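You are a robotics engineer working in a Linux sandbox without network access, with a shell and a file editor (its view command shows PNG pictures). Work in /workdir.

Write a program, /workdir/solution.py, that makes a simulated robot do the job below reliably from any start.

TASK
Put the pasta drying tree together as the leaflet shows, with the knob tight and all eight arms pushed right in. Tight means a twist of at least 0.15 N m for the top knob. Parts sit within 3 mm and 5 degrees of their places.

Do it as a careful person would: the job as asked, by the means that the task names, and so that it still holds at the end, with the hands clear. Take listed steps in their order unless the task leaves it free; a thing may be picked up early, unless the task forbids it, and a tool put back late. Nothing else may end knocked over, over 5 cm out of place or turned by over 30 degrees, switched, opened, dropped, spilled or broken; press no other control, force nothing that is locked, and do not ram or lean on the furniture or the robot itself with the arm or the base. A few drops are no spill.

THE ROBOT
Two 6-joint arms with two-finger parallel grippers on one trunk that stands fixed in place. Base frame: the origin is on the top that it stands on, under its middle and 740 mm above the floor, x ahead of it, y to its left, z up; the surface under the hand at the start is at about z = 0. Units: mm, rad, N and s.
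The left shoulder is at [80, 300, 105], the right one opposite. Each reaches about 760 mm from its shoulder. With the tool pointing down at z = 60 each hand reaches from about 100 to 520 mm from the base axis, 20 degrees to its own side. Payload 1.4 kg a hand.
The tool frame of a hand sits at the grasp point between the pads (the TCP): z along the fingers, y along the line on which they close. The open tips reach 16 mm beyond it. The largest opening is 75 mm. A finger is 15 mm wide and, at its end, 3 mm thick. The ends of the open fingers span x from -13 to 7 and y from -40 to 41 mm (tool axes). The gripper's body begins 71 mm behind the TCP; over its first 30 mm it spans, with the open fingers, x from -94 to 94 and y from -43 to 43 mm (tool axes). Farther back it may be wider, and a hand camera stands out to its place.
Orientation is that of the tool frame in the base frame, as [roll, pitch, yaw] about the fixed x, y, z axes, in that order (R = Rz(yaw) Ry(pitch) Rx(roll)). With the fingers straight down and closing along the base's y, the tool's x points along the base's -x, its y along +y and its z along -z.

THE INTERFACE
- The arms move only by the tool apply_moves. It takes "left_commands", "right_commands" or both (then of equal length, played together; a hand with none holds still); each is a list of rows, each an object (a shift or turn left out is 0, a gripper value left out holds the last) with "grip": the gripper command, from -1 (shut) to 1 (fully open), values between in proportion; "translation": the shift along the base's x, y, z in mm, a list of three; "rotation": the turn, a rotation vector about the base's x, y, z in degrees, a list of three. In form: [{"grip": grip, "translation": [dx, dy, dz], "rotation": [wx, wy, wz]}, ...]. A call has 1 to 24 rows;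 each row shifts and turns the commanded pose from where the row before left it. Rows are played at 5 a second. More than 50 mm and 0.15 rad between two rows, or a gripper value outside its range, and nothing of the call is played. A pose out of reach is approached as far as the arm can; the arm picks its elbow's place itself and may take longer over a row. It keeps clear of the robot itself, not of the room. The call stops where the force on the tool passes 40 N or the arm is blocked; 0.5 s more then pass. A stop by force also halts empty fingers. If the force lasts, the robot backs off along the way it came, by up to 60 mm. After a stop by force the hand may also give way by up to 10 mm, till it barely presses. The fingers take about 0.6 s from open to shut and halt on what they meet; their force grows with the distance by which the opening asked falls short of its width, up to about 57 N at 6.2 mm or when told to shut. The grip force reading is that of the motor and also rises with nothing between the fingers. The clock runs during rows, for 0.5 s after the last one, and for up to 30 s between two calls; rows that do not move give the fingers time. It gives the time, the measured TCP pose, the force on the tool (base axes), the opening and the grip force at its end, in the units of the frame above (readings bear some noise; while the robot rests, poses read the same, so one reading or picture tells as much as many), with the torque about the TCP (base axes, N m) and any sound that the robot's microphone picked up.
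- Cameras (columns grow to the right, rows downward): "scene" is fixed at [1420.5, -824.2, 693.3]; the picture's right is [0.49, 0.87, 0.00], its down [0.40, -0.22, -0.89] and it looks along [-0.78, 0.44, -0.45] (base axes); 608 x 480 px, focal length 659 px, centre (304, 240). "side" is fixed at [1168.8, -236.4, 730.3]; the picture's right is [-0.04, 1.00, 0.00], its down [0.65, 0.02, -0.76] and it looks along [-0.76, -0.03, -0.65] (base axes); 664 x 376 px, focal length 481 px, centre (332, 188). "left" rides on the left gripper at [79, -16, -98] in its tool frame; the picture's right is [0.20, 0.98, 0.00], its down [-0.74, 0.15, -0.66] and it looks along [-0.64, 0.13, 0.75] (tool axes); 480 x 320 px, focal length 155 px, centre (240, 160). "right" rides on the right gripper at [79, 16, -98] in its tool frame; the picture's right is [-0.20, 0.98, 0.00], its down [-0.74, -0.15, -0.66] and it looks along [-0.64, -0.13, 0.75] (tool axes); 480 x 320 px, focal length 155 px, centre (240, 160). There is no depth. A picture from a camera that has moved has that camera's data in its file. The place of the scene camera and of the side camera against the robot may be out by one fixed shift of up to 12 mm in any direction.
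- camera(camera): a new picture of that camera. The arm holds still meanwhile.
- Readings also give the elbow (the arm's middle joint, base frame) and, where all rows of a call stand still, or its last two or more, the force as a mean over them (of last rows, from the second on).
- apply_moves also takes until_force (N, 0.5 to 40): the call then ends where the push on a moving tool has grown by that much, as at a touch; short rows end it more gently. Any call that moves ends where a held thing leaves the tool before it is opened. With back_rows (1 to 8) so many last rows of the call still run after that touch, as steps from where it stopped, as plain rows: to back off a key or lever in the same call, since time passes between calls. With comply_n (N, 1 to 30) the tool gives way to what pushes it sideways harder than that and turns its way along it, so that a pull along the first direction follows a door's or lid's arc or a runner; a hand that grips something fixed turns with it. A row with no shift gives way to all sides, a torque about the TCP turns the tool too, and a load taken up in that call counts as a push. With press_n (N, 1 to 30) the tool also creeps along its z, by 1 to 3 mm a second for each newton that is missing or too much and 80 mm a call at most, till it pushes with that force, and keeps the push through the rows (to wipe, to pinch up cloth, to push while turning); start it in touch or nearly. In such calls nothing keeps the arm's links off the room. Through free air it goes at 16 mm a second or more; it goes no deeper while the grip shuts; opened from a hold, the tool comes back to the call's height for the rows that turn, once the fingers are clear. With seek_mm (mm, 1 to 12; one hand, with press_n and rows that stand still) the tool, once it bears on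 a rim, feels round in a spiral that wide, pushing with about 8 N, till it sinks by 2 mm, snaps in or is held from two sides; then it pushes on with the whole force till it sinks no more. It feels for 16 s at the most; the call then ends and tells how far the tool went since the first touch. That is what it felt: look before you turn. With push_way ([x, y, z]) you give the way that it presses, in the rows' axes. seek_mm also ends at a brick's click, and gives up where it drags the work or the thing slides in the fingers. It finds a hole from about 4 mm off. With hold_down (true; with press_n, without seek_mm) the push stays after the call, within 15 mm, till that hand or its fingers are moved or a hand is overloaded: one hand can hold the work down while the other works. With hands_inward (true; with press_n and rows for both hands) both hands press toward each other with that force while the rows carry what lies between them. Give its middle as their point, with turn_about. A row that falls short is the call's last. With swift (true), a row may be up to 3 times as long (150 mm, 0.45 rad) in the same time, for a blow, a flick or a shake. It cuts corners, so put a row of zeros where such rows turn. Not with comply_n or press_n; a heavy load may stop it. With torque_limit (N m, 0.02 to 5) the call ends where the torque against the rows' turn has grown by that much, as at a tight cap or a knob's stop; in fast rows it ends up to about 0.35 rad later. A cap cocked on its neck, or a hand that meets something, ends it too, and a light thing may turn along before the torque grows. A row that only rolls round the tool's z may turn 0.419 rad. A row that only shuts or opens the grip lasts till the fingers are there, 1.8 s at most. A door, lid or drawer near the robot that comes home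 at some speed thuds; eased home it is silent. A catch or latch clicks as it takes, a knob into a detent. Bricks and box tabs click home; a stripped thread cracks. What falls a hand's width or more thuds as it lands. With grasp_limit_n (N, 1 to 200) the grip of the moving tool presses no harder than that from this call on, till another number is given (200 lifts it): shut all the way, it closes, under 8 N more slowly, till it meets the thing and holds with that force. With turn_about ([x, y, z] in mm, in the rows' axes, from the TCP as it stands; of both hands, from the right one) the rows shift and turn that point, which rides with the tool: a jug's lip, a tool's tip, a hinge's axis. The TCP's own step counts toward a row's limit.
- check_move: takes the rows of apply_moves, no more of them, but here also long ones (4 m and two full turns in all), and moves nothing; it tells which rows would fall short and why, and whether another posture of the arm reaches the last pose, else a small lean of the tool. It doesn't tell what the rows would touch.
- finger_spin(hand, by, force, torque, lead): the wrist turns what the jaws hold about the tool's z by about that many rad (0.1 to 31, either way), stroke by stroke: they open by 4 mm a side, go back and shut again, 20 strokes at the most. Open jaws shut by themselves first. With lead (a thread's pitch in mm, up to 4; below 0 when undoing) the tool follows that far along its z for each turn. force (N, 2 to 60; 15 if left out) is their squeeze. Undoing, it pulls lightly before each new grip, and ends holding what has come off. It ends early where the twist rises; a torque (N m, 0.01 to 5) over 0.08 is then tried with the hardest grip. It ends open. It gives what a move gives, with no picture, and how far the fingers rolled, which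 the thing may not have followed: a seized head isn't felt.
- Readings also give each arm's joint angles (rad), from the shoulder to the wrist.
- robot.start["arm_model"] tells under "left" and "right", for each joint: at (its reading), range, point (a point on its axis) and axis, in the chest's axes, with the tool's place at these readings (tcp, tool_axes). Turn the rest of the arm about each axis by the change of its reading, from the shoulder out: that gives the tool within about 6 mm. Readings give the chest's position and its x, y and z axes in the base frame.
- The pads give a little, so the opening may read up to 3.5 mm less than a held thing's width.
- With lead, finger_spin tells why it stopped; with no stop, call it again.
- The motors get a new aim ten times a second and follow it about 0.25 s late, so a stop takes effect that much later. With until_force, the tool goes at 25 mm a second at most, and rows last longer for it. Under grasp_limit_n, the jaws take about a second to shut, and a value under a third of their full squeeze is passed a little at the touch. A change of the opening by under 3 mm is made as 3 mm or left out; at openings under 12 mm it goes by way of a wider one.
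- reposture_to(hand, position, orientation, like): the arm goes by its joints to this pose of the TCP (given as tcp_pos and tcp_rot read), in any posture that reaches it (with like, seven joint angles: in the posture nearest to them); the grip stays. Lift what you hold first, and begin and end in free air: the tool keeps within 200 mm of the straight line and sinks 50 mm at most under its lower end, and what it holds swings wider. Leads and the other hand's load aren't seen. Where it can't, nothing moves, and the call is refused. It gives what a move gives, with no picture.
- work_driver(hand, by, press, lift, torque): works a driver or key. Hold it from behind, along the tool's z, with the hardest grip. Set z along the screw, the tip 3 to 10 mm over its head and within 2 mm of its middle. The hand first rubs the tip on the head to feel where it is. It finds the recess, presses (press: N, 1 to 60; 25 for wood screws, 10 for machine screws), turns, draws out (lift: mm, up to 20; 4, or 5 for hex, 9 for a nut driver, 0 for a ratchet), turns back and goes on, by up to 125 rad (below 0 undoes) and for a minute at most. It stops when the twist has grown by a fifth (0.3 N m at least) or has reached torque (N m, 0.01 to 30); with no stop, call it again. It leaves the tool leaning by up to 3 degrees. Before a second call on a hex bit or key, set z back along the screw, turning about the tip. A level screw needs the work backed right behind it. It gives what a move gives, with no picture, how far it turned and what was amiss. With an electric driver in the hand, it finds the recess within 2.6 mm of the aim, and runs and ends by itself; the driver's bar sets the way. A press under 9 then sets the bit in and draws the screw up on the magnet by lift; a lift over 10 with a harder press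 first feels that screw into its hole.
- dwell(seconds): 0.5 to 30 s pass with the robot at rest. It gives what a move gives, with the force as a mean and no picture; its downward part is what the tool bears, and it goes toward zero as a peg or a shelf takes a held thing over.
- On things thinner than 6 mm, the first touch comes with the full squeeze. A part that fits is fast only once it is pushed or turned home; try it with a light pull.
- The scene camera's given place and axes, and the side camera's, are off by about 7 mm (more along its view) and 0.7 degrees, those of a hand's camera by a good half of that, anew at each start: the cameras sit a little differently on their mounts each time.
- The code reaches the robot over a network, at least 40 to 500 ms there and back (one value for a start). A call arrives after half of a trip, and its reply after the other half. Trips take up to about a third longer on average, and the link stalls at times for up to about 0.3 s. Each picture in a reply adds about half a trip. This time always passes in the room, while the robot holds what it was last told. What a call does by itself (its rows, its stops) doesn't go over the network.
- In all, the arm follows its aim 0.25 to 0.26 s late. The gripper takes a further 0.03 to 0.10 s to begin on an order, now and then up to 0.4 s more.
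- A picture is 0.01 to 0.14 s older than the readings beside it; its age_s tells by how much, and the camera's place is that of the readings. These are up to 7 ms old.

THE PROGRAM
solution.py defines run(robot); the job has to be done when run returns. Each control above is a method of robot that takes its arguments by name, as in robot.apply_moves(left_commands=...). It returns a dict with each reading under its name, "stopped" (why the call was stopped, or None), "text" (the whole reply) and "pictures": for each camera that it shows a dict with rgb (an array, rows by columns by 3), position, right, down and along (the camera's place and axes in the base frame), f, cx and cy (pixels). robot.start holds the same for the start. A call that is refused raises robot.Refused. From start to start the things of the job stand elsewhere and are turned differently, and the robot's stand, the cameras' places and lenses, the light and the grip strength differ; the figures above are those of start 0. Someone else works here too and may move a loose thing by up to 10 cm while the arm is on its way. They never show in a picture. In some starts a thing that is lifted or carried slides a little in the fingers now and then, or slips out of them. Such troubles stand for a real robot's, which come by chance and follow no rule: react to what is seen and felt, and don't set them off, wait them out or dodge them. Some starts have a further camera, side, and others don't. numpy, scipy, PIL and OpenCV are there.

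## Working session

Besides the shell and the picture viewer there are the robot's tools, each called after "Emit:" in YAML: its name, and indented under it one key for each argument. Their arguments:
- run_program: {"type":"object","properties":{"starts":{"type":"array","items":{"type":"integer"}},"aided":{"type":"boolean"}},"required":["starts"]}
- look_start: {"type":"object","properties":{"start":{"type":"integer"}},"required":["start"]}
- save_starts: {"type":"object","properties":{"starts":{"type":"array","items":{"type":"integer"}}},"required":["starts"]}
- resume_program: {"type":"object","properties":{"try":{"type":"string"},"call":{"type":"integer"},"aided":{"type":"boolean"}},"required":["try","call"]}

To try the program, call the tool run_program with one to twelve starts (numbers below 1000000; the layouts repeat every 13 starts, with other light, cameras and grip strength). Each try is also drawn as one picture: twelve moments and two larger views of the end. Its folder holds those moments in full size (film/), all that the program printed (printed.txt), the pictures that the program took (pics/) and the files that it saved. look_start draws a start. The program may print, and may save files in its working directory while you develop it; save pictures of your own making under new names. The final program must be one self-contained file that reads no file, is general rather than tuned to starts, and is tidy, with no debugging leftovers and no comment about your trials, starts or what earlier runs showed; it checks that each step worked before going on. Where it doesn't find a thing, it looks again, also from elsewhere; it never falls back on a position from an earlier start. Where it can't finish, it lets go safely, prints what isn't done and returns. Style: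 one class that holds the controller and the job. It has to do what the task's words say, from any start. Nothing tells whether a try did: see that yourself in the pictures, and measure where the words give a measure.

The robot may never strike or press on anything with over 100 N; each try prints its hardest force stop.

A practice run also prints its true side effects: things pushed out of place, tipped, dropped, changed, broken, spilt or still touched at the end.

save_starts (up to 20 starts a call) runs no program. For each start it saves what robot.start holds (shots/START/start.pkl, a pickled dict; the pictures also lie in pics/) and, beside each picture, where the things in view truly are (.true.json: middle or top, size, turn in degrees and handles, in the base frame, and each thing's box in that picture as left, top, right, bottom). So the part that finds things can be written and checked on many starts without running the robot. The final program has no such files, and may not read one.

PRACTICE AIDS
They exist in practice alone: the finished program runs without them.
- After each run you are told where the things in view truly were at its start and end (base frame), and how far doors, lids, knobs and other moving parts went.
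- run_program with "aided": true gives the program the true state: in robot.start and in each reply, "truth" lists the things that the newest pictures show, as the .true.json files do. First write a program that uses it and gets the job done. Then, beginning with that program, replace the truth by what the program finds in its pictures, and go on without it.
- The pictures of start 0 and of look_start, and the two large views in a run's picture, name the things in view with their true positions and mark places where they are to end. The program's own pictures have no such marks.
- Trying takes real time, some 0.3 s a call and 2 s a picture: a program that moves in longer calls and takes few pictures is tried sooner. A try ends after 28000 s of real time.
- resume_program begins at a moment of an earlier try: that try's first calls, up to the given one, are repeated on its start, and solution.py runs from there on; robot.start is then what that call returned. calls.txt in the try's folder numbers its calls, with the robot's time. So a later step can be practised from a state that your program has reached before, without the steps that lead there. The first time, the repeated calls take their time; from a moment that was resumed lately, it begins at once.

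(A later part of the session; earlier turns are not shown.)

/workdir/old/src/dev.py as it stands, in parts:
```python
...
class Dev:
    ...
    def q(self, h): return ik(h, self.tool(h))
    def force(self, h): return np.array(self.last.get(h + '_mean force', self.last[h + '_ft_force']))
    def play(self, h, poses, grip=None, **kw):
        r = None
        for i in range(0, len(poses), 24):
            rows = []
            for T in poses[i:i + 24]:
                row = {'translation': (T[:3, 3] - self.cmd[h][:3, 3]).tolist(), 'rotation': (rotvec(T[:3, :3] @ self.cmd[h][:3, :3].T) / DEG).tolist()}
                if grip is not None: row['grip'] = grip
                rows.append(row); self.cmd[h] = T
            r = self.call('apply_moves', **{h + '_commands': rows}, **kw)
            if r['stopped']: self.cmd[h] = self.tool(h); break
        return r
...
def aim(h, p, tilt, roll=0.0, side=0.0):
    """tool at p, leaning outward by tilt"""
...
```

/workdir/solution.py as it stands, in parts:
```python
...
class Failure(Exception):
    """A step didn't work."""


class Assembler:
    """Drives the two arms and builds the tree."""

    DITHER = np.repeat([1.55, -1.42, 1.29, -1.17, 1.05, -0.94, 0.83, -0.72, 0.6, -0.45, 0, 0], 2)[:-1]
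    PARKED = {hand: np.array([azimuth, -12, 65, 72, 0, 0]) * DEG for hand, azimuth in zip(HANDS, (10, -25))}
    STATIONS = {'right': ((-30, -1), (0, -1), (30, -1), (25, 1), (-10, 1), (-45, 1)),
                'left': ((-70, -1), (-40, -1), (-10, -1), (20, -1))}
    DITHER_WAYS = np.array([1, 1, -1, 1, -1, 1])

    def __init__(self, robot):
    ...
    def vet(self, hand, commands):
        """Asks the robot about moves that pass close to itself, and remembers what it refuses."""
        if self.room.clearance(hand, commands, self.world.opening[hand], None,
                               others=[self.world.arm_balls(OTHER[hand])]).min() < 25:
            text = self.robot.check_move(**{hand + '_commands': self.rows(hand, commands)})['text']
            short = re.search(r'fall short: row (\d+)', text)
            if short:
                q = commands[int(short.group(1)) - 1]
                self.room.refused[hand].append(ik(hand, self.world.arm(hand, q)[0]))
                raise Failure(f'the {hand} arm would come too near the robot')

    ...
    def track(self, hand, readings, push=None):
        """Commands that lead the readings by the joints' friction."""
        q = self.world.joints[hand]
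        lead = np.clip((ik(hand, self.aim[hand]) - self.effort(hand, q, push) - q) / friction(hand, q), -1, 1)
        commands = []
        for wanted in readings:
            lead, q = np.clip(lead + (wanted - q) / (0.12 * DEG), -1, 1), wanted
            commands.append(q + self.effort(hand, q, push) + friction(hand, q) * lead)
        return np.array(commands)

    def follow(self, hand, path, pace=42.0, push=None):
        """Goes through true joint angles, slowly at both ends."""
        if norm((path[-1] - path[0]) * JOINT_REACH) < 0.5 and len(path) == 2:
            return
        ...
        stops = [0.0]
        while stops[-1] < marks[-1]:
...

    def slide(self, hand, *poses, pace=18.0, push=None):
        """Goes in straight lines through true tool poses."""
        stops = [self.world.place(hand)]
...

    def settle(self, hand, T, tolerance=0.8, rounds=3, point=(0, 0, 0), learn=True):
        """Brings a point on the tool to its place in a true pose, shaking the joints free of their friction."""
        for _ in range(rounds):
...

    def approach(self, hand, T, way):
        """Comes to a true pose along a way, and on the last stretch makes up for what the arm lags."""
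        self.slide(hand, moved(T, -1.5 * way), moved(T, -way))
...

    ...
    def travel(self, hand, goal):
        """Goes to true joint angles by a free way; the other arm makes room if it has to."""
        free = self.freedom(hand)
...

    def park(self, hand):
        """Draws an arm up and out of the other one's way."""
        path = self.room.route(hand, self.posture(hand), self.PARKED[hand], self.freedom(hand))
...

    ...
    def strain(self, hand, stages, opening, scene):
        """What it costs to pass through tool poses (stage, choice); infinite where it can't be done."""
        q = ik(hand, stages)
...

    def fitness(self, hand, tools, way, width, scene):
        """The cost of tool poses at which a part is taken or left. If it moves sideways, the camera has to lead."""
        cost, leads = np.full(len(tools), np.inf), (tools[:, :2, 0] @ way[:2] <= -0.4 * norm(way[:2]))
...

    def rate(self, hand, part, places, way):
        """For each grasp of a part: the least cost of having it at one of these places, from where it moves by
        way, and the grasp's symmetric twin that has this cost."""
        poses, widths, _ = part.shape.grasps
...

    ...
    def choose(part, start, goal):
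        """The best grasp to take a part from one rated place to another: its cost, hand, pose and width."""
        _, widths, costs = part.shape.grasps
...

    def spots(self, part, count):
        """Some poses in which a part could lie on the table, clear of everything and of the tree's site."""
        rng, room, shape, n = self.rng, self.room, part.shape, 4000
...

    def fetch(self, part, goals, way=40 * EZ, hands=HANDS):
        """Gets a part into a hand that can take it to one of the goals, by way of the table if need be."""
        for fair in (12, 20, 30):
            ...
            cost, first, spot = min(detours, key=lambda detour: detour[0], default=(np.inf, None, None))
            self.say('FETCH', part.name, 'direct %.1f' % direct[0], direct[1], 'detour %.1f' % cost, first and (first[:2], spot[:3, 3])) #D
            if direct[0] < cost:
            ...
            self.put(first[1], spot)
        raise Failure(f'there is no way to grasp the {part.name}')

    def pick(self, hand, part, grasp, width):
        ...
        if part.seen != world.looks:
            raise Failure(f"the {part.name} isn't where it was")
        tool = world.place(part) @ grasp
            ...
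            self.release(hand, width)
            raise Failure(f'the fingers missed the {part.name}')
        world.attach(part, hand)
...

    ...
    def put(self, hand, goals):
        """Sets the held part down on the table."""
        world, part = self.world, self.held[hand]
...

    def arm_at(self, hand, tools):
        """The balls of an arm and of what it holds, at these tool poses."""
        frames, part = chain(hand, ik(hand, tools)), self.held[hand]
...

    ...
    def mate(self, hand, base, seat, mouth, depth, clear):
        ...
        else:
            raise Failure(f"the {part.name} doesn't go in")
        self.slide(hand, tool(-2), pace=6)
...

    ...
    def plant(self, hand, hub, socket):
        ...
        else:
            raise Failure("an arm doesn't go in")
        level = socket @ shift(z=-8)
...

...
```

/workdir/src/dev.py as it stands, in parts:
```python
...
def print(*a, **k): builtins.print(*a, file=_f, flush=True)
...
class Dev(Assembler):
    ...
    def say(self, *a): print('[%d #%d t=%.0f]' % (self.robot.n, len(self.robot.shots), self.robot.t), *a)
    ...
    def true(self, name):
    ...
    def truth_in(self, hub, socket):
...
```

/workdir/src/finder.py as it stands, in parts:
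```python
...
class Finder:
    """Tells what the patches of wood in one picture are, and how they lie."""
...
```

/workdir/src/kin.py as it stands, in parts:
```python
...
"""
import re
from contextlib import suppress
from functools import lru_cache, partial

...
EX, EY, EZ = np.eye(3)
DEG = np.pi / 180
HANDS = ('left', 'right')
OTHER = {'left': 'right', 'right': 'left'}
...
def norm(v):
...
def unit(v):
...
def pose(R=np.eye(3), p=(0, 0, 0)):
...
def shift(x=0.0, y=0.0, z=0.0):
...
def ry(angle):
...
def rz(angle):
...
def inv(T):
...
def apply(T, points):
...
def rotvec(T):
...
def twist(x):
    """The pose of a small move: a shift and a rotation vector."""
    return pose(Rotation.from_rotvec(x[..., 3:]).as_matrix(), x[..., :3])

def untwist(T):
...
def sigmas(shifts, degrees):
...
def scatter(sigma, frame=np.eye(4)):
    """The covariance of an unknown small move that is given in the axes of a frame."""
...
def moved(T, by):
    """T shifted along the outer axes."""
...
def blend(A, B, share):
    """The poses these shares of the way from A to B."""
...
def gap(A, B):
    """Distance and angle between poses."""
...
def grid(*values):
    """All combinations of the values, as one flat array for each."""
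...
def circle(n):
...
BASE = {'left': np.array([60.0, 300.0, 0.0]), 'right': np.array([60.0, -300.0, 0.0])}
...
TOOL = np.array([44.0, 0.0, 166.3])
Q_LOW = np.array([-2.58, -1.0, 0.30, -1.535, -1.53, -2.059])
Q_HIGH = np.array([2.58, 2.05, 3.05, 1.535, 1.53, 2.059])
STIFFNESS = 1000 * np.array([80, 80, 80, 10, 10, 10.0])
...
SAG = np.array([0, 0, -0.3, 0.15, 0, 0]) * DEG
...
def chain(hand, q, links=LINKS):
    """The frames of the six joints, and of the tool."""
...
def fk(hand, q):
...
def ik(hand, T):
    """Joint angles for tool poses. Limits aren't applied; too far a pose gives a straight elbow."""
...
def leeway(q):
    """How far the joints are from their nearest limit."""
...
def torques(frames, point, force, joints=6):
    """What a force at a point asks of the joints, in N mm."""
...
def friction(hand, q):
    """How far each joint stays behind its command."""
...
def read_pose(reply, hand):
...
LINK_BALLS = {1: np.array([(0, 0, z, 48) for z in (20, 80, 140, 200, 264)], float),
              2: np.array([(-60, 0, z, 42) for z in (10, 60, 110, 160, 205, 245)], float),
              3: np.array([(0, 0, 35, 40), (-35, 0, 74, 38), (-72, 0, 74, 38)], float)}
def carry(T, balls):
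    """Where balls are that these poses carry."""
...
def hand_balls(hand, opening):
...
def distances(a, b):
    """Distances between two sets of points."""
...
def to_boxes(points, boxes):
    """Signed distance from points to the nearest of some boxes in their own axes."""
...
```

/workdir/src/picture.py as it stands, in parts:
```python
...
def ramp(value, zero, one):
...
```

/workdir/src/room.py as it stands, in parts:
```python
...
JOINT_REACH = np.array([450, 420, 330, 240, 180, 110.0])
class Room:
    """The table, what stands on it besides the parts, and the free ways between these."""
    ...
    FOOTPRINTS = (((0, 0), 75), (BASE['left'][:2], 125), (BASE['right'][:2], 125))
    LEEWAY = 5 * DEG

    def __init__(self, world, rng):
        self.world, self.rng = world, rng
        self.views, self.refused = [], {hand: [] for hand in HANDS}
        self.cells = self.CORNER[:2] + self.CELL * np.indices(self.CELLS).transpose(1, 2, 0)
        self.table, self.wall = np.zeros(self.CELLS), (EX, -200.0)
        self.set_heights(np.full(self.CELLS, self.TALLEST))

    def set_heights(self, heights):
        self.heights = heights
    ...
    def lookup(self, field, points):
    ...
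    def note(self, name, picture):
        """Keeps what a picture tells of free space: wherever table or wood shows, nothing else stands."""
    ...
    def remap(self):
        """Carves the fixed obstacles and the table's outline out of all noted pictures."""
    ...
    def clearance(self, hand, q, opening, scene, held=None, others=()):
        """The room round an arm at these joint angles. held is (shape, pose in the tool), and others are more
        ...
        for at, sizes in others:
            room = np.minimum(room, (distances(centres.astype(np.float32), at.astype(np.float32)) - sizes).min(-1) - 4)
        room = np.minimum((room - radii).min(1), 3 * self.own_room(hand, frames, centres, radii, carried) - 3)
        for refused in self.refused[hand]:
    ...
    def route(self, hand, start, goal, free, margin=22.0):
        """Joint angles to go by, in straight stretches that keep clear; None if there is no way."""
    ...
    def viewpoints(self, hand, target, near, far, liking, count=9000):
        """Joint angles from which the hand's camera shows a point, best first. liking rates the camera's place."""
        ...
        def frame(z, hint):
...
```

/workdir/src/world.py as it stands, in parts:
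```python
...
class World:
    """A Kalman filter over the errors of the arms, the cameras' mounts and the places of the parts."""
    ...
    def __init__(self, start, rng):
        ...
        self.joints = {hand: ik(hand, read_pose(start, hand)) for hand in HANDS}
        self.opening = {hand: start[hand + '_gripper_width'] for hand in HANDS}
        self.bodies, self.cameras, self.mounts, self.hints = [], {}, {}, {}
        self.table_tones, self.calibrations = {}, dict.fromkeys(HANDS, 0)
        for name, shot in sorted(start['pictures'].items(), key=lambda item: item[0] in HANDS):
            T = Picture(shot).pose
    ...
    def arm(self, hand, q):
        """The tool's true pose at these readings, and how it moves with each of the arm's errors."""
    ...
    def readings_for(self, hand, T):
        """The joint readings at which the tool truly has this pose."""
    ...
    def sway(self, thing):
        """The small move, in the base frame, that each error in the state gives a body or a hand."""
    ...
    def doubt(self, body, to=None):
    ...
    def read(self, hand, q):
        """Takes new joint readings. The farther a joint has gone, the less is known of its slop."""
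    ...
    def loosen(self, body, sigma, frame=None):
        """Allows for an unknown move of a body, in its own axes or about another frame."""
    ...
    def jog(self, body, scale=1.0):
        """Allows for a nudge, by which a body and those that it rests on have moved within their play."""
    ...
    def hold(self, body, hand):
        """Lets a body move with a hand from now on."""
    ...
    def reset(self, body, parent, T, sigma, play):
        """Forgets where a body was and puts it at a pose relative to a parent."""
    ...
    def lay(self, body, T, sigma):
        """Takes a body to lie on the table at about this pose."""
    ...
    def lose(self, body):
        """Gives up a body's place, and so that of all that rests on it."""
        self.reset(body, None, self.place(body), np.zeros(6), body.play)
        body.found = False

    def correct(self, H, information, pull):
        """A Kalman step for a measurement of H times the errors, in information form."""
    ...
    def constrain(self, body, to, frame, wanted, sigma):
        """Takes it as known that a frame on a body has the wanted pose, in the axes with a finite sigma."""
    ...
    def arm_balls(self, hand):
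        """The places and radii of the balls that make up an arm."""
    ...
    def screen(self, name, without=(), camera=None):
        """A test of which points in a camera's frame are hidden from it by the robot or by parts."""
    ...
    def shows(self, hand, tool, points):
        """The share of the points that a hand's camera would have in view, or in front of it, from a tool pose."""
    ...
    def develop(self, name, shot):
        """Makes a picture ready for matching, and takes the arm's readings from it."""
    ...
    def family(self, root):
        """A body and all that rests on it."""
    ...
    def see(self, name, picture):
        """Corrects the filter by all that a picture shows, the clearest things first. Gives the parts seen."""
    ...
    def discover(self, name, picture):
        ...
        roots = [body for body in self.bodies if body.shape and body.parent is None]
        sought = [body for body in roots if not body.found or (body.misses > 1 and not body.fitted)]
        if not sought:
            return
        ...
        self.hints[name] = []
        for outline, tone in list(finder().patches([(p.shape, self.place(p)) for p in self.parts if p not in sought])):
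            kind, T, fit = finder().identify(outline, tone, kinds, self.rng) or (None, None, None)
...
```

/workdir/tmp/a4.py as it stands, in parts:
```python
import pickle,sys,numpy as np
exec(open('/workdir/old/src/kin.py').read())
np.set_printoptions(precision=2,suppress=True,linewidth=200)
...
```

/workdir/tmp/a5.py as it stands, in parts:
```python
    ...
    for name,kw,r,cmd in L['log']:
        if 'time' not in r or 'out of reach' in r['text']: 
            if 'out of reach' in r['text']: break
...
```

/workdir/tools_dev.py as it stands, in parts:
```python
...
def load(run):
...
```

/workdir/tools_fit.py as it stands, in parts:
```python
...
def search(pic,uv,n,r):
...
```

```bash
cd /workdir; W=150 ./lg 012_start4 | sed 's/\[ /[/g; s/ \]/]/g; s/ #[0-9]* t=/ /' | grep -v 'CHECK\|hover\|at grasp\|lifted\|PICK' | cut -c1-120 | sed -n '1,75p' | grep -v 'look right\|near'; ls runs/013_start4 runs/014_start4 runs/015_start4; W=150 ./lg 016_start4 | head -20
```

```text
[24 60] [('lower foot', 14, -1), ('upper foot', 14, -1), ('post', 11, -1), ('pale hub', 12, -1), ('dowel', 5, 11), ('dow
[24 60] site 0.0 300 -100 14.999999999999998
[24 60] FETCH lower foot direct 4.0 right detour inf None
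[35 86] put [2.31 0.44 0.71 -0.01 -0.64 0.05]
[38 90] after put True [1.03 -0.16 0.04 -0.05 -0.04 -0.09]
[38 90] FETCH upper foot direct 4.1 right detour inf None
[54 133] tried (0, 0) [0.13 -1.61 25.39 0.15 -0.13 -0.15] [1.2, -0.1, -2.1]
[55 136] down [0.73 1.17 4.52 0.55 -0.92 0.1] [0.4, -0.2, 1.1]
[56 141] home [-0.31 -0.12 0.36 0.39 -0.64 -0.01] [-2.2, -3.7, -2.0]
[59 145] FETCH post direct 5.3 right detour inf None
[73 178] look left [True, True] [2.53 2.24 41.81 0.53 -0.77 0.41] [0.31 0.3 0.27 0.2 0.23 0.18]
[79 197] look left [True, True] [-0.37 -0.83 32.49 -0.4 0.17 -0.01] [0.26 0.25 0.23 0.16 0.18 0.15]
[81 205] tried (0, 0) [0.26 -1.02 24.95 0.01 0.23 0.17] [-1.8, 0.3, -1.1]
[82 208] down [-1.37 -0.94 0.14 0.02 0.22 0.28] [0.7, -1.9, 3.1]
[83 213] home [-2.12 -0.69 0.39 -0.15 0.4 0.1] [-0.4, -0.6, -0.3]
[87 217] look left [True, True] [0.22 0.36 0.19 -0.01 -0.05 -0.46] [0.26 0.28 0.25 0.19 0.18 0.21]
[87 217] FETCH pale hub direct 10.2 right detour inf None
[102 252] look left [True, True] [0.51 1.3 104.04 0.58 -0.18 0.58] [0.61 0.62 0.26 0.2 0.21 0.29]
[112 272] look left [True, True] [-0.87 0.09 87.98 0.03 0.03 0.24] [0.49 0.5 0.27 0.17 0.17 0.25]
[116 281] tried (0, 0) [0.82 1.2 77.04 -0.22 0.23 -0.24] [0.6, 1.1, 1.0]
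[120 290] down [1.35 1. 2.13 0.2 -0.28 0.09] [1.5, 2.7, 4.1]
[122 295] home [1.39 0.26 1.83 0.09 -0.78 -0.08] [-1.0, -1.9, -1.4]
[127 300] look left [True, True] [0.31 0.03 0.22 -0.09 -0.1 0.09] [0.31 0.31 0.23 0.2 0.2 0.25]
[127 300] FETCH collar direct 6.2 right detour inf None
[141 325] look left [True, True] [2.04 -1.5 81.07 -0.46 -0.42 -0.33] [0.44 0.5 0.26 0.61 0.39 0.54]
[151 346] look left [True, True] [-1.4 -0.6 59.52 -0.27 -0.2 0.13] [0.37 0.41 0.22 0.45 0.34 0.53]
[155 354] tried (0, 0) [0.44 -0.38 50.85 -0.05 0.18 -0.22] [0.2, 0.4, -1.6]
[157 360] down [1.02 0.76 2.13 0.25 -0.44 0.02] [0.4, 1.1, 3.3]
[158 365] home [1.22 0.73 2.03 0.47 -0.72 -0.01] [0.9, 0.9, 2.0]
[162 369] look left [True, True] [0.16 -0.44 0.78 -0.06 -0.22 0.] [0.29 0.3 0.23 0.27 0.28 0.7]
[162 369] FETCH dark hub direct inf left detour 5.3 (((5.2504592867142055), 'right'), array([277.76, -357.47, 29.]))
[175 416] put [1.28 1.98 0.38 -0.1 -0.32 0.59]
[178 420] after put True [0.08 3.16 0.61 0.11 0.02 0.01]
[178 420] FETCH dark hub direct 0.0 right detour inf None
[190 446] look left [True, True] [-0.94 0.29 47.33 0.35 -0.28 0.06] [0.36 0.34 0.23 0.19 0.29 0.28]
[196 465] look left [True, True] [-0.74 0.56 30.55 0.05 -0.06 0.11] [0.32 0.29 0.19 0.16 0.2 0.23]
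[198 473] tried (0, 0) [-1.04 -0.13 18.89 -0.15 0.41 0.08] [1.1, -0.1, -1.6]
[199 476] down [1.26 1.31 2.2 0.32 -0.46 -0.13] [2.8, -0.8, 4.7]
[200 482] home [0.57 0.2 1.82 0.29 -0.73 0.01] [-0.2, 0.6, 0.8]
[204 485] look left [True, True] [0.06 0.17 0.69 0.15 0.06 0.18] [0.27 0.27 0.22 0.28 0.23 0.25]
[204 485] END wall 532 robot 501 cpu 32
runs/013_start4:
calls.txt
film.png
log.pkl
log.txt
printed.txt
solution.py

runs/014_start4:
calls.txt
ck_knob_hover.pkl
ck_knob_on.pkl
film.png
log.pkl
log.txt
printed.txt
solution.py

runs/015_start4:
calls.txt
ck_screwed.pkl
film.png
log.pkl
log.txt
printed.txt
solution.py
[401 #1 t=973] 0 0 [-0.1 -0.1 -0.83 0.06 -0.14 -0.07] [0.0, 0.01, 0.09] [2.1, -1.2, 3.1] [ 0.66 -0.43 0.72 -0.86 0.89 0.68] -33.0 13.0 [([300.0,
[403 #2 t=976] 0 1 [ 0.51 -1.04 -1.78 -0.06 -0.5 -0.03] [-0.12, 0.07, 0.1] [2.5, -0.5, 4.3] [ 1.16 -0.04 0.24 -0.52 1.47 0.83] -48.0 13.0 [([300.0
[405 #3 t=979] 0 2 [ 0.17 -1.18 -1.47 -0.18 -0.47 0.04] [-0.12, 0.08, 0.06] [1.5, 0.5, 4.4] [ 1.02 -0. 0.26 -0.49 1.39 0.82] -63.0 13.0 [([300.0
[407 #4 t=982] 0 3 [ 0.26 -0.46 -0.92 -0.3 -0.71 -0.01] [-0.01, -0.01, 0.1] [-0.4, -2.6, -3.7] [ 0.56 1.46 -1.82 1.88 0.94 0.93] -77.0 13.0 [([30
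[409 #5 t=985] 0 4 [-0.63 -1.59 0.48 -0.37 -0.54 0.19] [0.01, -0.02, 0.1] [1.2, -3.2, -4.5] [ 0.94 1.41 -1.81 2.14 1.16 1.28] -92.0 13.0 [([300.
[411 #6 t=988] 0 5 [-0.74 -2.04 0.9 -0.45 -0.45 0.08] [0.01, -0.02, 0.07] [0.5, -4.1, -4.7] [ 0.88 1.72 -2.2 2.59 0.94 1.81] -107.0 13.0 [([30
[417 #7 t=1000] 1 0 [ 1.57 0.18 -1.21 0.07 -0.08 -0.12] [-0.09, 0.06, 0.11] [2.8, -1.1, 4.0] [ 0.8 -0.18 0.3 -0.85 0.95 0.88] -122.0 13.0 [([30
[419 #8 t=1004] 1 1 [ 1.4 -0.44 -1.06 -0.25 -0.14 -0.21] [-0.11, 0.03, 0.12] [2.9, -0.5, 3.2] [ 1. -0.25 0.36 -0.83 1.45 1.06] -137.0 12.0 [([30
[421 #9 t=1006] 1 2 [ 1.57 -0.78 -1.42 -0.65 -0.45 -0.34] [-0.1, 0.11, 0.2] [1.7, -0.3, 2.7] [ 1.22 0.23 -0.16 -0.33 2.04 1.3 ] -151.0 12.0 [([300.
[423 #10 t=1009] 1 3 [ 0.59 -0.02 0.42 -1.09 -0.7 -0.28] [-0.03, -0.15, 0.24] [0.1, -2.4, -0.8] [ 1.12 1.58 -2.21 2.43 2.19 1.56] -165.0 9.0 [([
[425 #11 t=1012] 1 4 [ 0.99 2.33 0.11 -1.59 -0.43 -0.2 ] [0.01, -0.01, 0.26] [0.6, -3.7, -0.2] [ 0.65 1.65 -2.32 2.85 2.07 1.78] -180.0 -5.0 [([
[429 #13 t=1017] [304.39 -93.33 2.46 0.04 -0.03 -4.51] [([304.0, -94.0, 152.0], -4.0, 0)]
[429 #13 t=1017] CHECKPOINT screwed wall 115 robot 114 cpu 1
[{'name': 'top knob', 'centre': [304.0, -94.0, 309.0], 'size': [34.0, 34.0, 35.0], 'yaw': -179.0, 'tilt': 0, 'foot_top_z': [292.0, 327.0]}]
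[429 #13 t=1017] END wall 115 robot 114 cpu 1
```

```bash
cd /workdir; python3 - <<'EOF'
s=open('src/room.py').read()
s=s.replace("""    LEEWAY = 5 * DEG
""","""    LEEWAY, ELBOW_ROOM = 5 * DEG, 16
""")
s=s.replace("""        self.views, self.refused = [], {hand: [] for hand in HANDS}
""","""        self.views, self.refused, self.shunned = [], {hand: [] for hand in HANDS}, {hand: [] for hand in HANDS}
        self.elbow_room = self.ELBOW_ROOM
""")
s=s.replace("""            room = np.minimum(room, (distances(centres.astype(np.float32), at.astype(np.float32)) - sizes).min(-1) - 4)
""","""            apart = (distances(centres.astype(np.float32), at.astype(np.float32)) - sizes).min(-1)
            room = np.minimum(room, apart - self.elbow_room)
""")
open('src/room.py','w').write(s)

s=open('src/world.py').read()
s=s.replace("""        sought = [body for body in roots if not body.found or (body.misses > 1 and not body.fitted)]
""","""        sought = [body for body in roots if not body.found or body.misses > 1]
""")
s=s.replace("""        sought = [body for body in roots if not body.found or body.misses > 1]
        if not sought:
            return
        camera = self.cameras[name]

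        def finder():
            J = self.sway(camera)
            return Finder(picture, self.place(camera), J @ self.cov @ J.T, self.screen(name, sought))
""","""        sought = [body for body in roots if not body.found or body.misses > 1]
        if not sought:
            return
        camera = self.cameras[name]
        unsure = [part for root in sought for part in self.family(root)]

        def finder():
            J = self.sway(camera)
            return Finder(picture, self.place(camera), J @ self.cov @ J.T, self.screen(name, unsure))
""")
s=s.replace("for p in self.parts if p not in sought])):","for p in self.parts if p not in unsure])):")
s=s.replace("""        body.found = False

    def correct""","""        body.found = body.fitted = False

    def correct""")
open('src/world.py','w').write(s)

s=open('src/kin.py').read()
s=s.replace("import re\nfrom contextlib","import re\nfrom collections import Counter, namedtuple\nfrom contextlib")
open('src/kin.py','w').write(s)
EOF
cat > src/control.py <<'EOF'


# ---------------------------------------------------------------- the controller and the job

class Failure(Exception):
    """A step didn't work."""


class NoWay(Failure):
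    """An arm can't get to where it is wanted."""


# A part's seat is a pose in its base's frame. Coming from above, it meets the base at the height of the mouth when
# it is still depth above that seat, and passes over the base from clear on. Seated, it can turn by play degrees.
Joint = namedtuple('Joint', 'base seat mouth depth clear play')


class Assembler:
    """Drives the two arms and builds the tree."""

    JOINTS = {'upper foot': Joint('lower foot', rz(np.pi / 2), 30, 30, 30, (0, 0, 0.3)),
              'post': Joint('upper foot', shift(z=2), 30, 28, 28, (1, 1, 0.4)),
              'pale hub': Joint('post', shift(z=208), 290, 82, 92, (0.2, 0.2, 0.5)),
              'collar': Joint('post', shift(z=234), 290, 56, 66, (0, 0, 0)),
              'dark hub': Joint('post', shift(z=264) @ rz(np.pi / 4), 290, 26, 36, (0.2, 0.2, 0.5)),
              'knob': Joint('post', shift(z=298), 300, 2, 10, (0.2, 0.2, 0))}
    TRIES = 8

    DITHER = np.repeat([1.55, -1.42, 1.29, -1.17, 1.05, -0.94, 0.83, -0.72, 0.6, -0.45, 0, 0], 2)[:-1]
    DITHER_WAYS = np.array([1, 1, -1, 1, -1, 1])
    PARKED = {hand: np.array([(azimuth, shoulder, 65, 72, 0, 0) for shoulder in (-12, -30) for azimuth in ways]) * DEG
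              for hand, ways in zip(HANDS, ((10, 30), (-25, -10, -40)))}
    STATIONS = {'right': ((-30, -1), (0, -1), (30, -1), (25, 1), (-10, 1), (-45, 1)),
                'left': ((-70, -1), (-40, -1), (-10, -1), (20, -1))}

    def __init__(self, robot):
        self.robot, self.reply = robot, robot.start
        self.rng = np.random.default_rng(0)
        self.world = World(robot.start, self.rng)
        self.room = Room(self.world, self.rng)
        self.aim = {hand: read_pose(robot.start, hand) for hand in HANDS}
        self.sag = {hand: np.zeros(6) for hand in HANDS}
        self.held, self.width = dict.fromkeys(HANDS), {}
        self.bracing = self.working = self.site = None
        self.arms = dict.fromkeys((hub, i) for hub in ('pale hub', 'dark hub') for i in range(4))
        self.explored = self.tight = self.checked = False

    # ------------------------------------------------------------ moving

    def call(self, name, **arguments):
        try:
            self.reply = getattr(self.robot, name)(**arguments)
        except self.robot.Refused as refused:
            raise Failure(str(refused)) from refused
        for hand in HANDS:
            self.world.read(hand, ik(hand, read_pose(self.reply, hand)))
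            self.world.opening[hand] = self.reply[hand + '_gripper_width']
        return self.reply

    def rows(self, hand, commands):
        poses = np.concatenate([self.aim[hand][None], fk(hand, commands)])
        turns = rotvec(poses[1:] @ inv(poses[:-1])) / DEG
        return {hand + '_commands': [{'translation': step.tolist(), 'rotation': turn.tolist()}
                                     for step, turn in zip(np.diff(poses[:, :3, 3], axis=0), turns)]}

    def play(self, hand, commands):
        """Plays joint commands, one for each row; long steps are split."""
        q = np.vstack([ik(hand, self.aim[hand]), np.clip(commands, Q_LOW + 0.02, Q_HIGH - 0.02)])
        far, turn = gap(fk(hand, q[:-1]), fk(hand, q[1:]))
        splits = np.ceil(np.maximum(far / 46, turn / 0.138) + 1e-9)
        times = np.concatenate([i + np.arange(1, n + 1) / n for i, n in enumerate(splits)])
        q = np.array([np.interp(times, np.arange(len(q)), joint) for joint in q.T]).T
        for first in range(0, len(q), 24):
            batch = q[first:first + 24]
            self.vet(hand, batch)
            reply = self.call('apply_moves', **self.rows(hand, batch))
            halted = reply['stopped'] or ('out of reach' in reply['text'] and 'out of reach')
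            self.aim[hand] = read_pose(reply, hand) if halted else fk(hand, batch[-1])
            self.check_holds()
            if halted:
                raise Failure(f'a move was cut short ({halted})')

    def vet(self, hand, commands):
        """Asks the robot about moves that pass close to itself, and keeps farther from what it objects to."""
        world, room = self.world, self.room
        if room.clearance(hand, commands, world.opening[hand], None, others=[world.arm_balls(OTHER[hand])]).min() < 35:
            text = self.robot.check_move(**self.rows(hand, commands))['text']
            short = re.search(r'fall short: row (\d+)', text)
            if short:
                if 'other arm' in text:
                    room.elbow_room += 10
                else:
                    room.refused[hand].append(ik(hand, world.arm(hand, commands[int(short.group(1)) - 1])[0]))
                raise NoWay(f'the {hand} arm would come too near the robot')

    def check_holds(self):
        for hand, part in self.held.items():
            if part and self.world.opening[hand] < self.width[hand] - 5:
                self.held[hand] = None
                self.world.lose(part)
                raise Failure(f'the {part.name} slipped out of the fingers')

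    def effort(self, hand, q):
        """How far the command has to lie beyond the readings to carry the load."""
        frames, part, torque = chain(hand, q), self.held[hand], 0
        if part:
            torque = torques(frames, apply(frames[-1] @ part.pose, part.shape.middle), part.shape.weight * EZ)
        return SAG + self.sag[hand] + torque / STIFFNESS

    def track(self, hand, readings):
        """Commands that lead the readings by the joints' friction."""
        q = self.world.joints[hand]
        lead = np.clip((ik(hand, self.aim[hand]) - self.effort(hand, q) - q) / friction(hand, q), -1, 1)
        commands = []
        for wanted in readings:
            lead, q = np.clip(lead + (wanted - q) / (0.12 * DEG), -1, 1), wanted
            commands.append(q + self.effort(hand, q) + friction(hand, q) * lead)
        return np.array(commands)

    def follow(self, hand, path, pace=42.0):
        """Goes through true joint angles, slowly at both ends."""
        readings = np.array([self.world.joints[hand]] + [self.world.readings_for(hand, T) for T in fk(hand, path[1:])])
        marks = np.r_[0, np.cumsum(norm(np.diff(readings, axis=0) * JOINT_REACH) + 1e-6)]
        stops = [0.0]
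        while stops[-1] < marks[-1]:
            stops.append(stops[-1] + min(pace, 8 + stops[-1], 5 + 0.45 * (marks[-1] - stops[-1])))
        stops += [marks[-1]] * 2
        if marks[-1] > 0.5:
            self.play(hand, self.track(hand, np.array([np.interp(stops[1:], marks, joint) for joint in readings.T]).T))

    def slide(self, hand, *poses, pace=18.0):
        """Goes in straight lines through true tool poses."""
        stops = [self.world.place(hand)]
        for T in poses:
            stops += list(blend(stops[-1], T, np.linspace(0, 1, int(gap(stops[-1], T)[0] / 15) + 2)[1:]))
        self.follow(hand, ik(hand, np.array(stops)), pace)

    def back_out(self, hand, *poses):
        """Slides out of a tight place, and goes on if that is cut short."""
        for _ in range(3):
            with suppress(Failure):
                return self.slide(hand, *poses)

    def settle(self, hand, T, rounds=1, point=(0, 0, 0), learning=0.6):
        """Brings a point on the tool to its place in a true pose, shaking the joints free of their friction."""
        for _ in range(rounds):
            wanted = self.world.readings_for(hand, T)
            shake = np.outer(self.DITHER, friction(hand, wanted) * self.DITHER_WAYS)
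            self.play(hand, wanted + self.effort(hand, wanted) + shake)
            self.sag[hand] += learning * np.clip(wanted - self.world.joints[hand], -DEG, DEG)
            miss, turn = gap(self.world.place(hand) @ pose(p=point), T @ pose(p=point))
            if miss < 1 and turn < DEG / 2:
                break

    def approach(self, hand, T, way):
        """Comes to a true pose along a way, and on the last stretch makes up for what the arm lags."""
        self.slide(hand, moved(T, -1.5 * way), moved(T, -way))
        self.sag[hand] += np.clip(self.world.readings_for(hand, moved(T, -way)) - self.world.joints[hand], -DEG, DEG)
        self.slide(hand, T)

    def grip(self, hand, opening, force=200):
        self.call('apply_moves', **{hand + '_commands': [{'grip': float(np.clip(opening / 37.5 - 1, -1, 1))}] * 2},
                  grasp_limit_n=force)
        return self.world.opening[hand]

    def posture(self, hand):
        return ik(hand, self.world.place(hand))

    def arm_at(self, hand, tools):
        """The balls of an arm and of what it holds, at these tool poses."""
        frames, part = chain(hand, ik(hand, tools)), self.held[hand]
        groups = [(tools, hand_balls(hand, 75))] + [(frames[i], balls) for i, balls in LINK_BALLS.items()]
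        groups += [(tools @ part.pose, part.shape.balls)] if part else []
        return (np.vstack([carry(T, balls).reshape(-1, 3) for T, balls in groups]),
                np.concatenate([np.tile(balls[:, 3], len(tools)) for _, balls in groups]))

    def freedom(self, hand, reserved=()):
        """The room that an arm has at any joint angles, as things stand and with some balls reserved."""
        part, others = self.held[hand], [self.world.arm_balls(OTHER[hand]), *reserved]
        scene, held = self.room.scene([part]), part and (part.shape, part.pose)
        return lambda q: self.room.clearance(hand, q, self.world.opening[hand], scene, held, others)

    def go(self, hand, goal):
        """Goes to true joint angles by a free way."""
        for _ in range(4):
            path = self.room.route(hand, self.posture(hand), goal, self.freedom(hand))
            if path is None:
                break
            self.sag[hand] *= np.exp(-norm(path[-1] - path[0]))
            with suppress(NoWay):
                return self.follow(hand, path)
        raise NoWay(f'there is no free way for the {hand} arm')

    def park(self, hand):
        """Draws an arm up and out of the other one's way."""
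        self.go(hand, self.PARKED[hand][np.minimum(self.freedom(hand)(self.PARKED[hand]), 30).argmax()])

    def travel(self, hand, *tools):
        """Goes to the first of some tool poses; the other arm makes room for all of them, unless it is bracing."""
        q, other = ik(hand, np.array(tools)), OTHER[hand]
        self.working = hand, q[-1]
        part = self.held[hand]
        room = partial(self.room.clearance, hand, q, 75, None, part and (part.shape, part.pose))
        if self.bracing != other:
            if np.all(room([self.world.arm_balls(other)]) >= np.minimum(room(), 20)):
                with suppress(NoWay):
                    return self.go(hand, q[0])
            self.park(other)
        self.go(hand, q[0])

    # ------------------------------------------------------------ looking

    def snap(self, camera):
        return self.world.develop(camera, self.call('camera', camera=camera)['pictures'][camera])

    def look(self, *cameras):
        """Takes pictures; gives the parts that they show where these are thought to be."""
        return set().union(*(self.world.see(camera, self.snap(camera)) for camera in cameras))

    def expect(self, part, *cameras):
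        """True if a part shows in its place. If it plainly isn't there, the step fails."""
        if any(part in self.look(*cameras) for _ in range(3)):
            return True
        if part.misses > 1:
            root = part.root()
            if not part.fitted:
                self.world.lose(root if root.misses > 1 and not root.fitted else part)
            raise Failure(f"the {part.name} isn't where it was")
        return False

    def view(self, hand, targets, near, far, liking, reserved=()):
        """Takes a hand's camera to where it shows these points, clear of reserved balls. True if it got there."""
        candidates = self.room.viewpoints(hand, targets.mean(0), near, far, liking)[:350]
        candidates = candidates[self.freedom(hand, reserved)(candidates) > 18][:40] if len(candidates) else candidates
        shown = [self.world.shows(hand, T, targets) for T in fk(hand, candidates)]
        for i in np.argsort(np.arange(len(shown)) / 120 - np.array(shown))[:3]:
            if shown[i] >= 0.5:
                with suppress(NoWay):
                    self.go(hand, candidates[i])
                    return True
        return False

    def look_at(self, place, near=200, far=330):
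        """Looks down on a place with the nearest hand that can. Gives the parts seen."""
        ring = place + 40 * rz(circle(6))[:, :3, 0]
        for hand in sorted(HANDS, key=lambda hand: norm(BASE[hand] - place) + 1000 * bool(self.held[hand])):
            if self.view(hand, ring, near, far, lambda away: 3 * away[:, 2]):
                return self.look(hand)
        return set()

    def locate(self, part):
        """Looks for a thing until its place is known: where it was last, at patches that weren't made out, and
        all over the table."""
        world, room, root = self.world, self.room, part.root()
        if root.found and root.misses < 2:
            return
        last = apply(world.place(root), root.shape.middle) * [1, 1, 0]
        self.look(*world.cameras)
        places = [np.r_[cell, 0] for cell in room.cells[::20, ::20][room.table[::20, ::20] > 0]]
        hints = [hint for hints in world.hints.values() for hint in hints if room.lookup(room.table, hint[None, :2]) > 0]
        for place in [last] * root.play.any() + [p for some in (hints, places)
                                                 for p in sorted(some, key=lambda p: norm(p - last))]:
            if root.found and root.misses < 2:
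                return
            self.say('SEARCH', root.name, place) #D
            self.look_at(place)
        if not root.found or root.misses > 1:
            raise Failure(f"the {root.name} isn't to be found")

    def rise(self, hand):
        """Goes up from the start, leaning the tool as the wrist needs it. An arm that is swung aside keeps its hand
        narrow and turned away from the middle of the table."""
        start, azimuth = read_pose(self.reply, hand), self.world.joints[hand][0]
        facing = rz(azimuth)
        heights = np.linspace(start[2, 3], 345, 12)
        lean = facing @ ry(-np.interp(heights, (start[2, 3], 250, 345), (0, 34, 55)) * DEG) @ inv(facing)
        commands = ik(hand, moved(lean @ pose(start[:3, :3]), start[:3, 3] + np.outer(heights - start[2, 3], EZ)))
        commands += azimuth * np.outer(ramp(np.arange(12), -1, 2), (0.15, 0, 0, 0, -0.16, -0.6))
        self.grip(hand, 4)
        self.play(hand, np.vstack([commands[:1], commands, commands[-1:], commands[-1:]]))

    def chart(self, camera):
        picture = self.snap(camera)
        self.world.see(camera, picture)
        self.room.note(camera, picture)

    def explore(self):
        """Finds the parts and maps the table, sweeping each hand's camera over it from above all that stands there."""
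        world = self.world
        for camera in world.cameras if not self.room.views else ():
            picture = world.develop(camera, self.robot.start['pictures'][camera])
            world.see(camera, picture)
            if camera not in HANDS:
                self.room.note(camera, picture)
        for hand in HANDS:
            if world.place(hand)[2, 3] < 300:
                self.rise(hand)
            self.grip(hand, 75)
        for camera in world.cameras:
            self.look(camera) if camera in HANDS else self.chart(camera)
        for hand, stations in self.STATIONS.items():
            for azimuth, side in stations:
                with suppress(NoWay):
                    goal = np.array([azimuth, 1, 72, 75, -29 * side, 108 * side]) * DEG
                    self.follow(hand, np.array([self.posture(hand), goal]), 60)
                    self.chart(hand)
        self.room.remap()
        self.explored = True
EOF
cat > src/job.py <<'EOF'

    # ------------------------------------------------------------ choosing grasps

    BACK, UP = 58, 40 * EZ

    @staticmethod
    def gape(width, way=EZ):
        """The opening with which the fingers come to a thing of this width and leave it, by the way that it moves."""
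        return min(75.0, width + (22 if width > 20 else 12 if unit(way)[2] > 0.5 else 34))

    def strain(self, hand, stages, opening, scene):
        """What it costs to pass through tool poses (stage, choice); infinite where it can't be done."""
        q = ik(hand, stages)
        spare = leeway(q).min(0)
        cost = np.where(spare > self.room.LEEWAY, 12 * ramp(spare, 25 * DEG, 0) ** 3, np.inf)
        wrist = norm((stages @ pose(p=-TOOL))[..., :2, 3] - BASE[hand][:2]).min(0)
        cost += 4 * ramp(wrist, 150, 50) ** 2 + 2 * ramp(q[..., 2].min(0), 55 * DEG, 20 * DEG) ** 2
        for failed in self.room.shunned[hand]:
            cost += 5 * ramp(norm((q[0] - failed) * JOINT_REACH), 150, 30)
        room = np.full(len(cost), np.inf)
        for stage in q:
            fit = np.isfinite(cost)
            if fit.any():
                room[fit] = np.minimum(room[fit], self.room.clearance(hand, stage[fit], opening, scene))
                cost[room < 1.5] = np.inf
        return cost + 5 * ramp(room, 12, 0) ** 2

    def fitness(self, hand, tools, way, width, scene):
        """The cost of tool poses at which a part is taken or left. If it moves sideways, the camera has to lead."""
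        sideways = unit(way)[2] < 0.5
        cost, leads = np.full(len(tools), np.inf), (tools[:, :3, 0] @ unit(way) <= -0.4) | ~sideways
        T = tools[leads]
        stages = np.array([T, T @ shift(z=-self.BACK), moved(T, way)])
        cost[leads] = self.strain(hand, stages, self.gape(width, way), scene)
        return cost + sideways * (3 * ramp(tools[:, :3, 2] @ unit(way), -0.35, 0.1) + 2 * tools[:, 2, 1] ** 2)

    def rate(self, hand, part, places, way):
        """For each grasp of a part: the least cost of having it at one of these places, from where it moves by
        way, and the grasp's symmetric twin that has this cost."""
        poses, widths, _ = part.shape.grasps
        twins = part.shape.symmetries[:, None] @ poses
        tools = (np.reshape(places, (-1, 1, 1, 4, 4)) @ twins).reshape(-1, len(poses), 4, 4)
        cost, scene = np.full(tools.shape[:2], np.inf), self.room.scene([part])
        for width in np.unique(widths):
            chosen = (widths == width) & (tools[..., 2, 2] < 0.6)
            cost[chosen] = self.fitness(hand, tools[chosen], way, width, scene)
        return cost.min(0), twins[cost.argmin(0) % len(twins), np.arange(len(poses))]

    def rates(self, part, places, way=UP):
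        return {hand: self.rate(hand, part, places, way) for hand in HANDS}

    def rates_here(self, part):
        return self.rates(part, self.world.place(part), self.way_out(part))

    def way_out(self, part):
        """The move that frees a part: upward, or out of its socket."""
        if part.parent and part.root().fitted:
            return 40 * unit((self.world.place(part) - self.world.place(part.parent))[:3, 3] * [1, 1, 0])
        return self.UP

    @staticmethod
    def choose(part, start, goal):
        """The best grasp to take a part from one rated place to another: its cost, hand, pose and width."""
        _, widths, costs = part.shape.grasps
        totals = {hand: costs + start[hand][0] + goal[hand][0] for hand in HANDS}
        hand = min(totals, key=lambda hand: totals[hand].min())
        best = totals[hand].argmin()
        return totals[hand][best], hand, start[hand][1][best], widths[best]

    def twins(self, hand, goals, way):
        """Goals for the held part with their symmetric twins, and what each costs."""
        part = self.held[hand]
        goals = (np.reshape(goals, (-1, 1, 4, 4)) @ part.shape.symmetries).reshape(-1, 4, 4)
        return goals, self.fitness(hand, goals @ inv(part.pose), way, self.width[hand], self.room.scene([part]))

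    def twin(self, hand, goals, way):
        """That one of the goals and their twins which best suits the part as it is held."""
        goals, cost = self.twins(hand, goals, way)
        if np.isinf(cost.min()):
            raise Failure(f"the {self.held[hand].name} can't be put in its place as it is held")
        return goals[cost.argmin()]

    def spots(self, part, count):
        """Some poses in which a part could lie on the table, clear of everything and of the tree's site."""
        rng, room, shape, n = self.rng, self.room, part.shape, 4000
        spots = shift(rng.uniform(80, 620, n), rng.uniform(-700, 220, n)) @ rz(rng.uniform(0, 2 * np.pi, n))
        spots = spots @ np.array(shape.rests)[rng.integers(len(shape.rests), size=n)]
        centres, radii = carry(spots, shape.balls), shape.balls[:, 3]
        apart = np.minimum(room.lookup(room.table, centres[..., :2]), norm(centres - self.site[:3, 3]) - 125)
        for other, T in room.scene([part]):
            apart = np.minimum(apart, to_boxes(apply(inv(T), centres), other.boxes))
        return spots[np.argsort(-np.minimum((apart - radii).min(1), 30), kind='stable')[:count]]

    # ------------------------------------------------------------ taking and leaving

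    def fetch(self, part, goals, way=UP):
        """Gets a part into a hand that can take it to one of the goals, by way of the table if need be."""
        for hand, held in self.held.items():
            if held is part and self.twins(hand, goals, way)[1].min() < 20:
                return hand
            if held:
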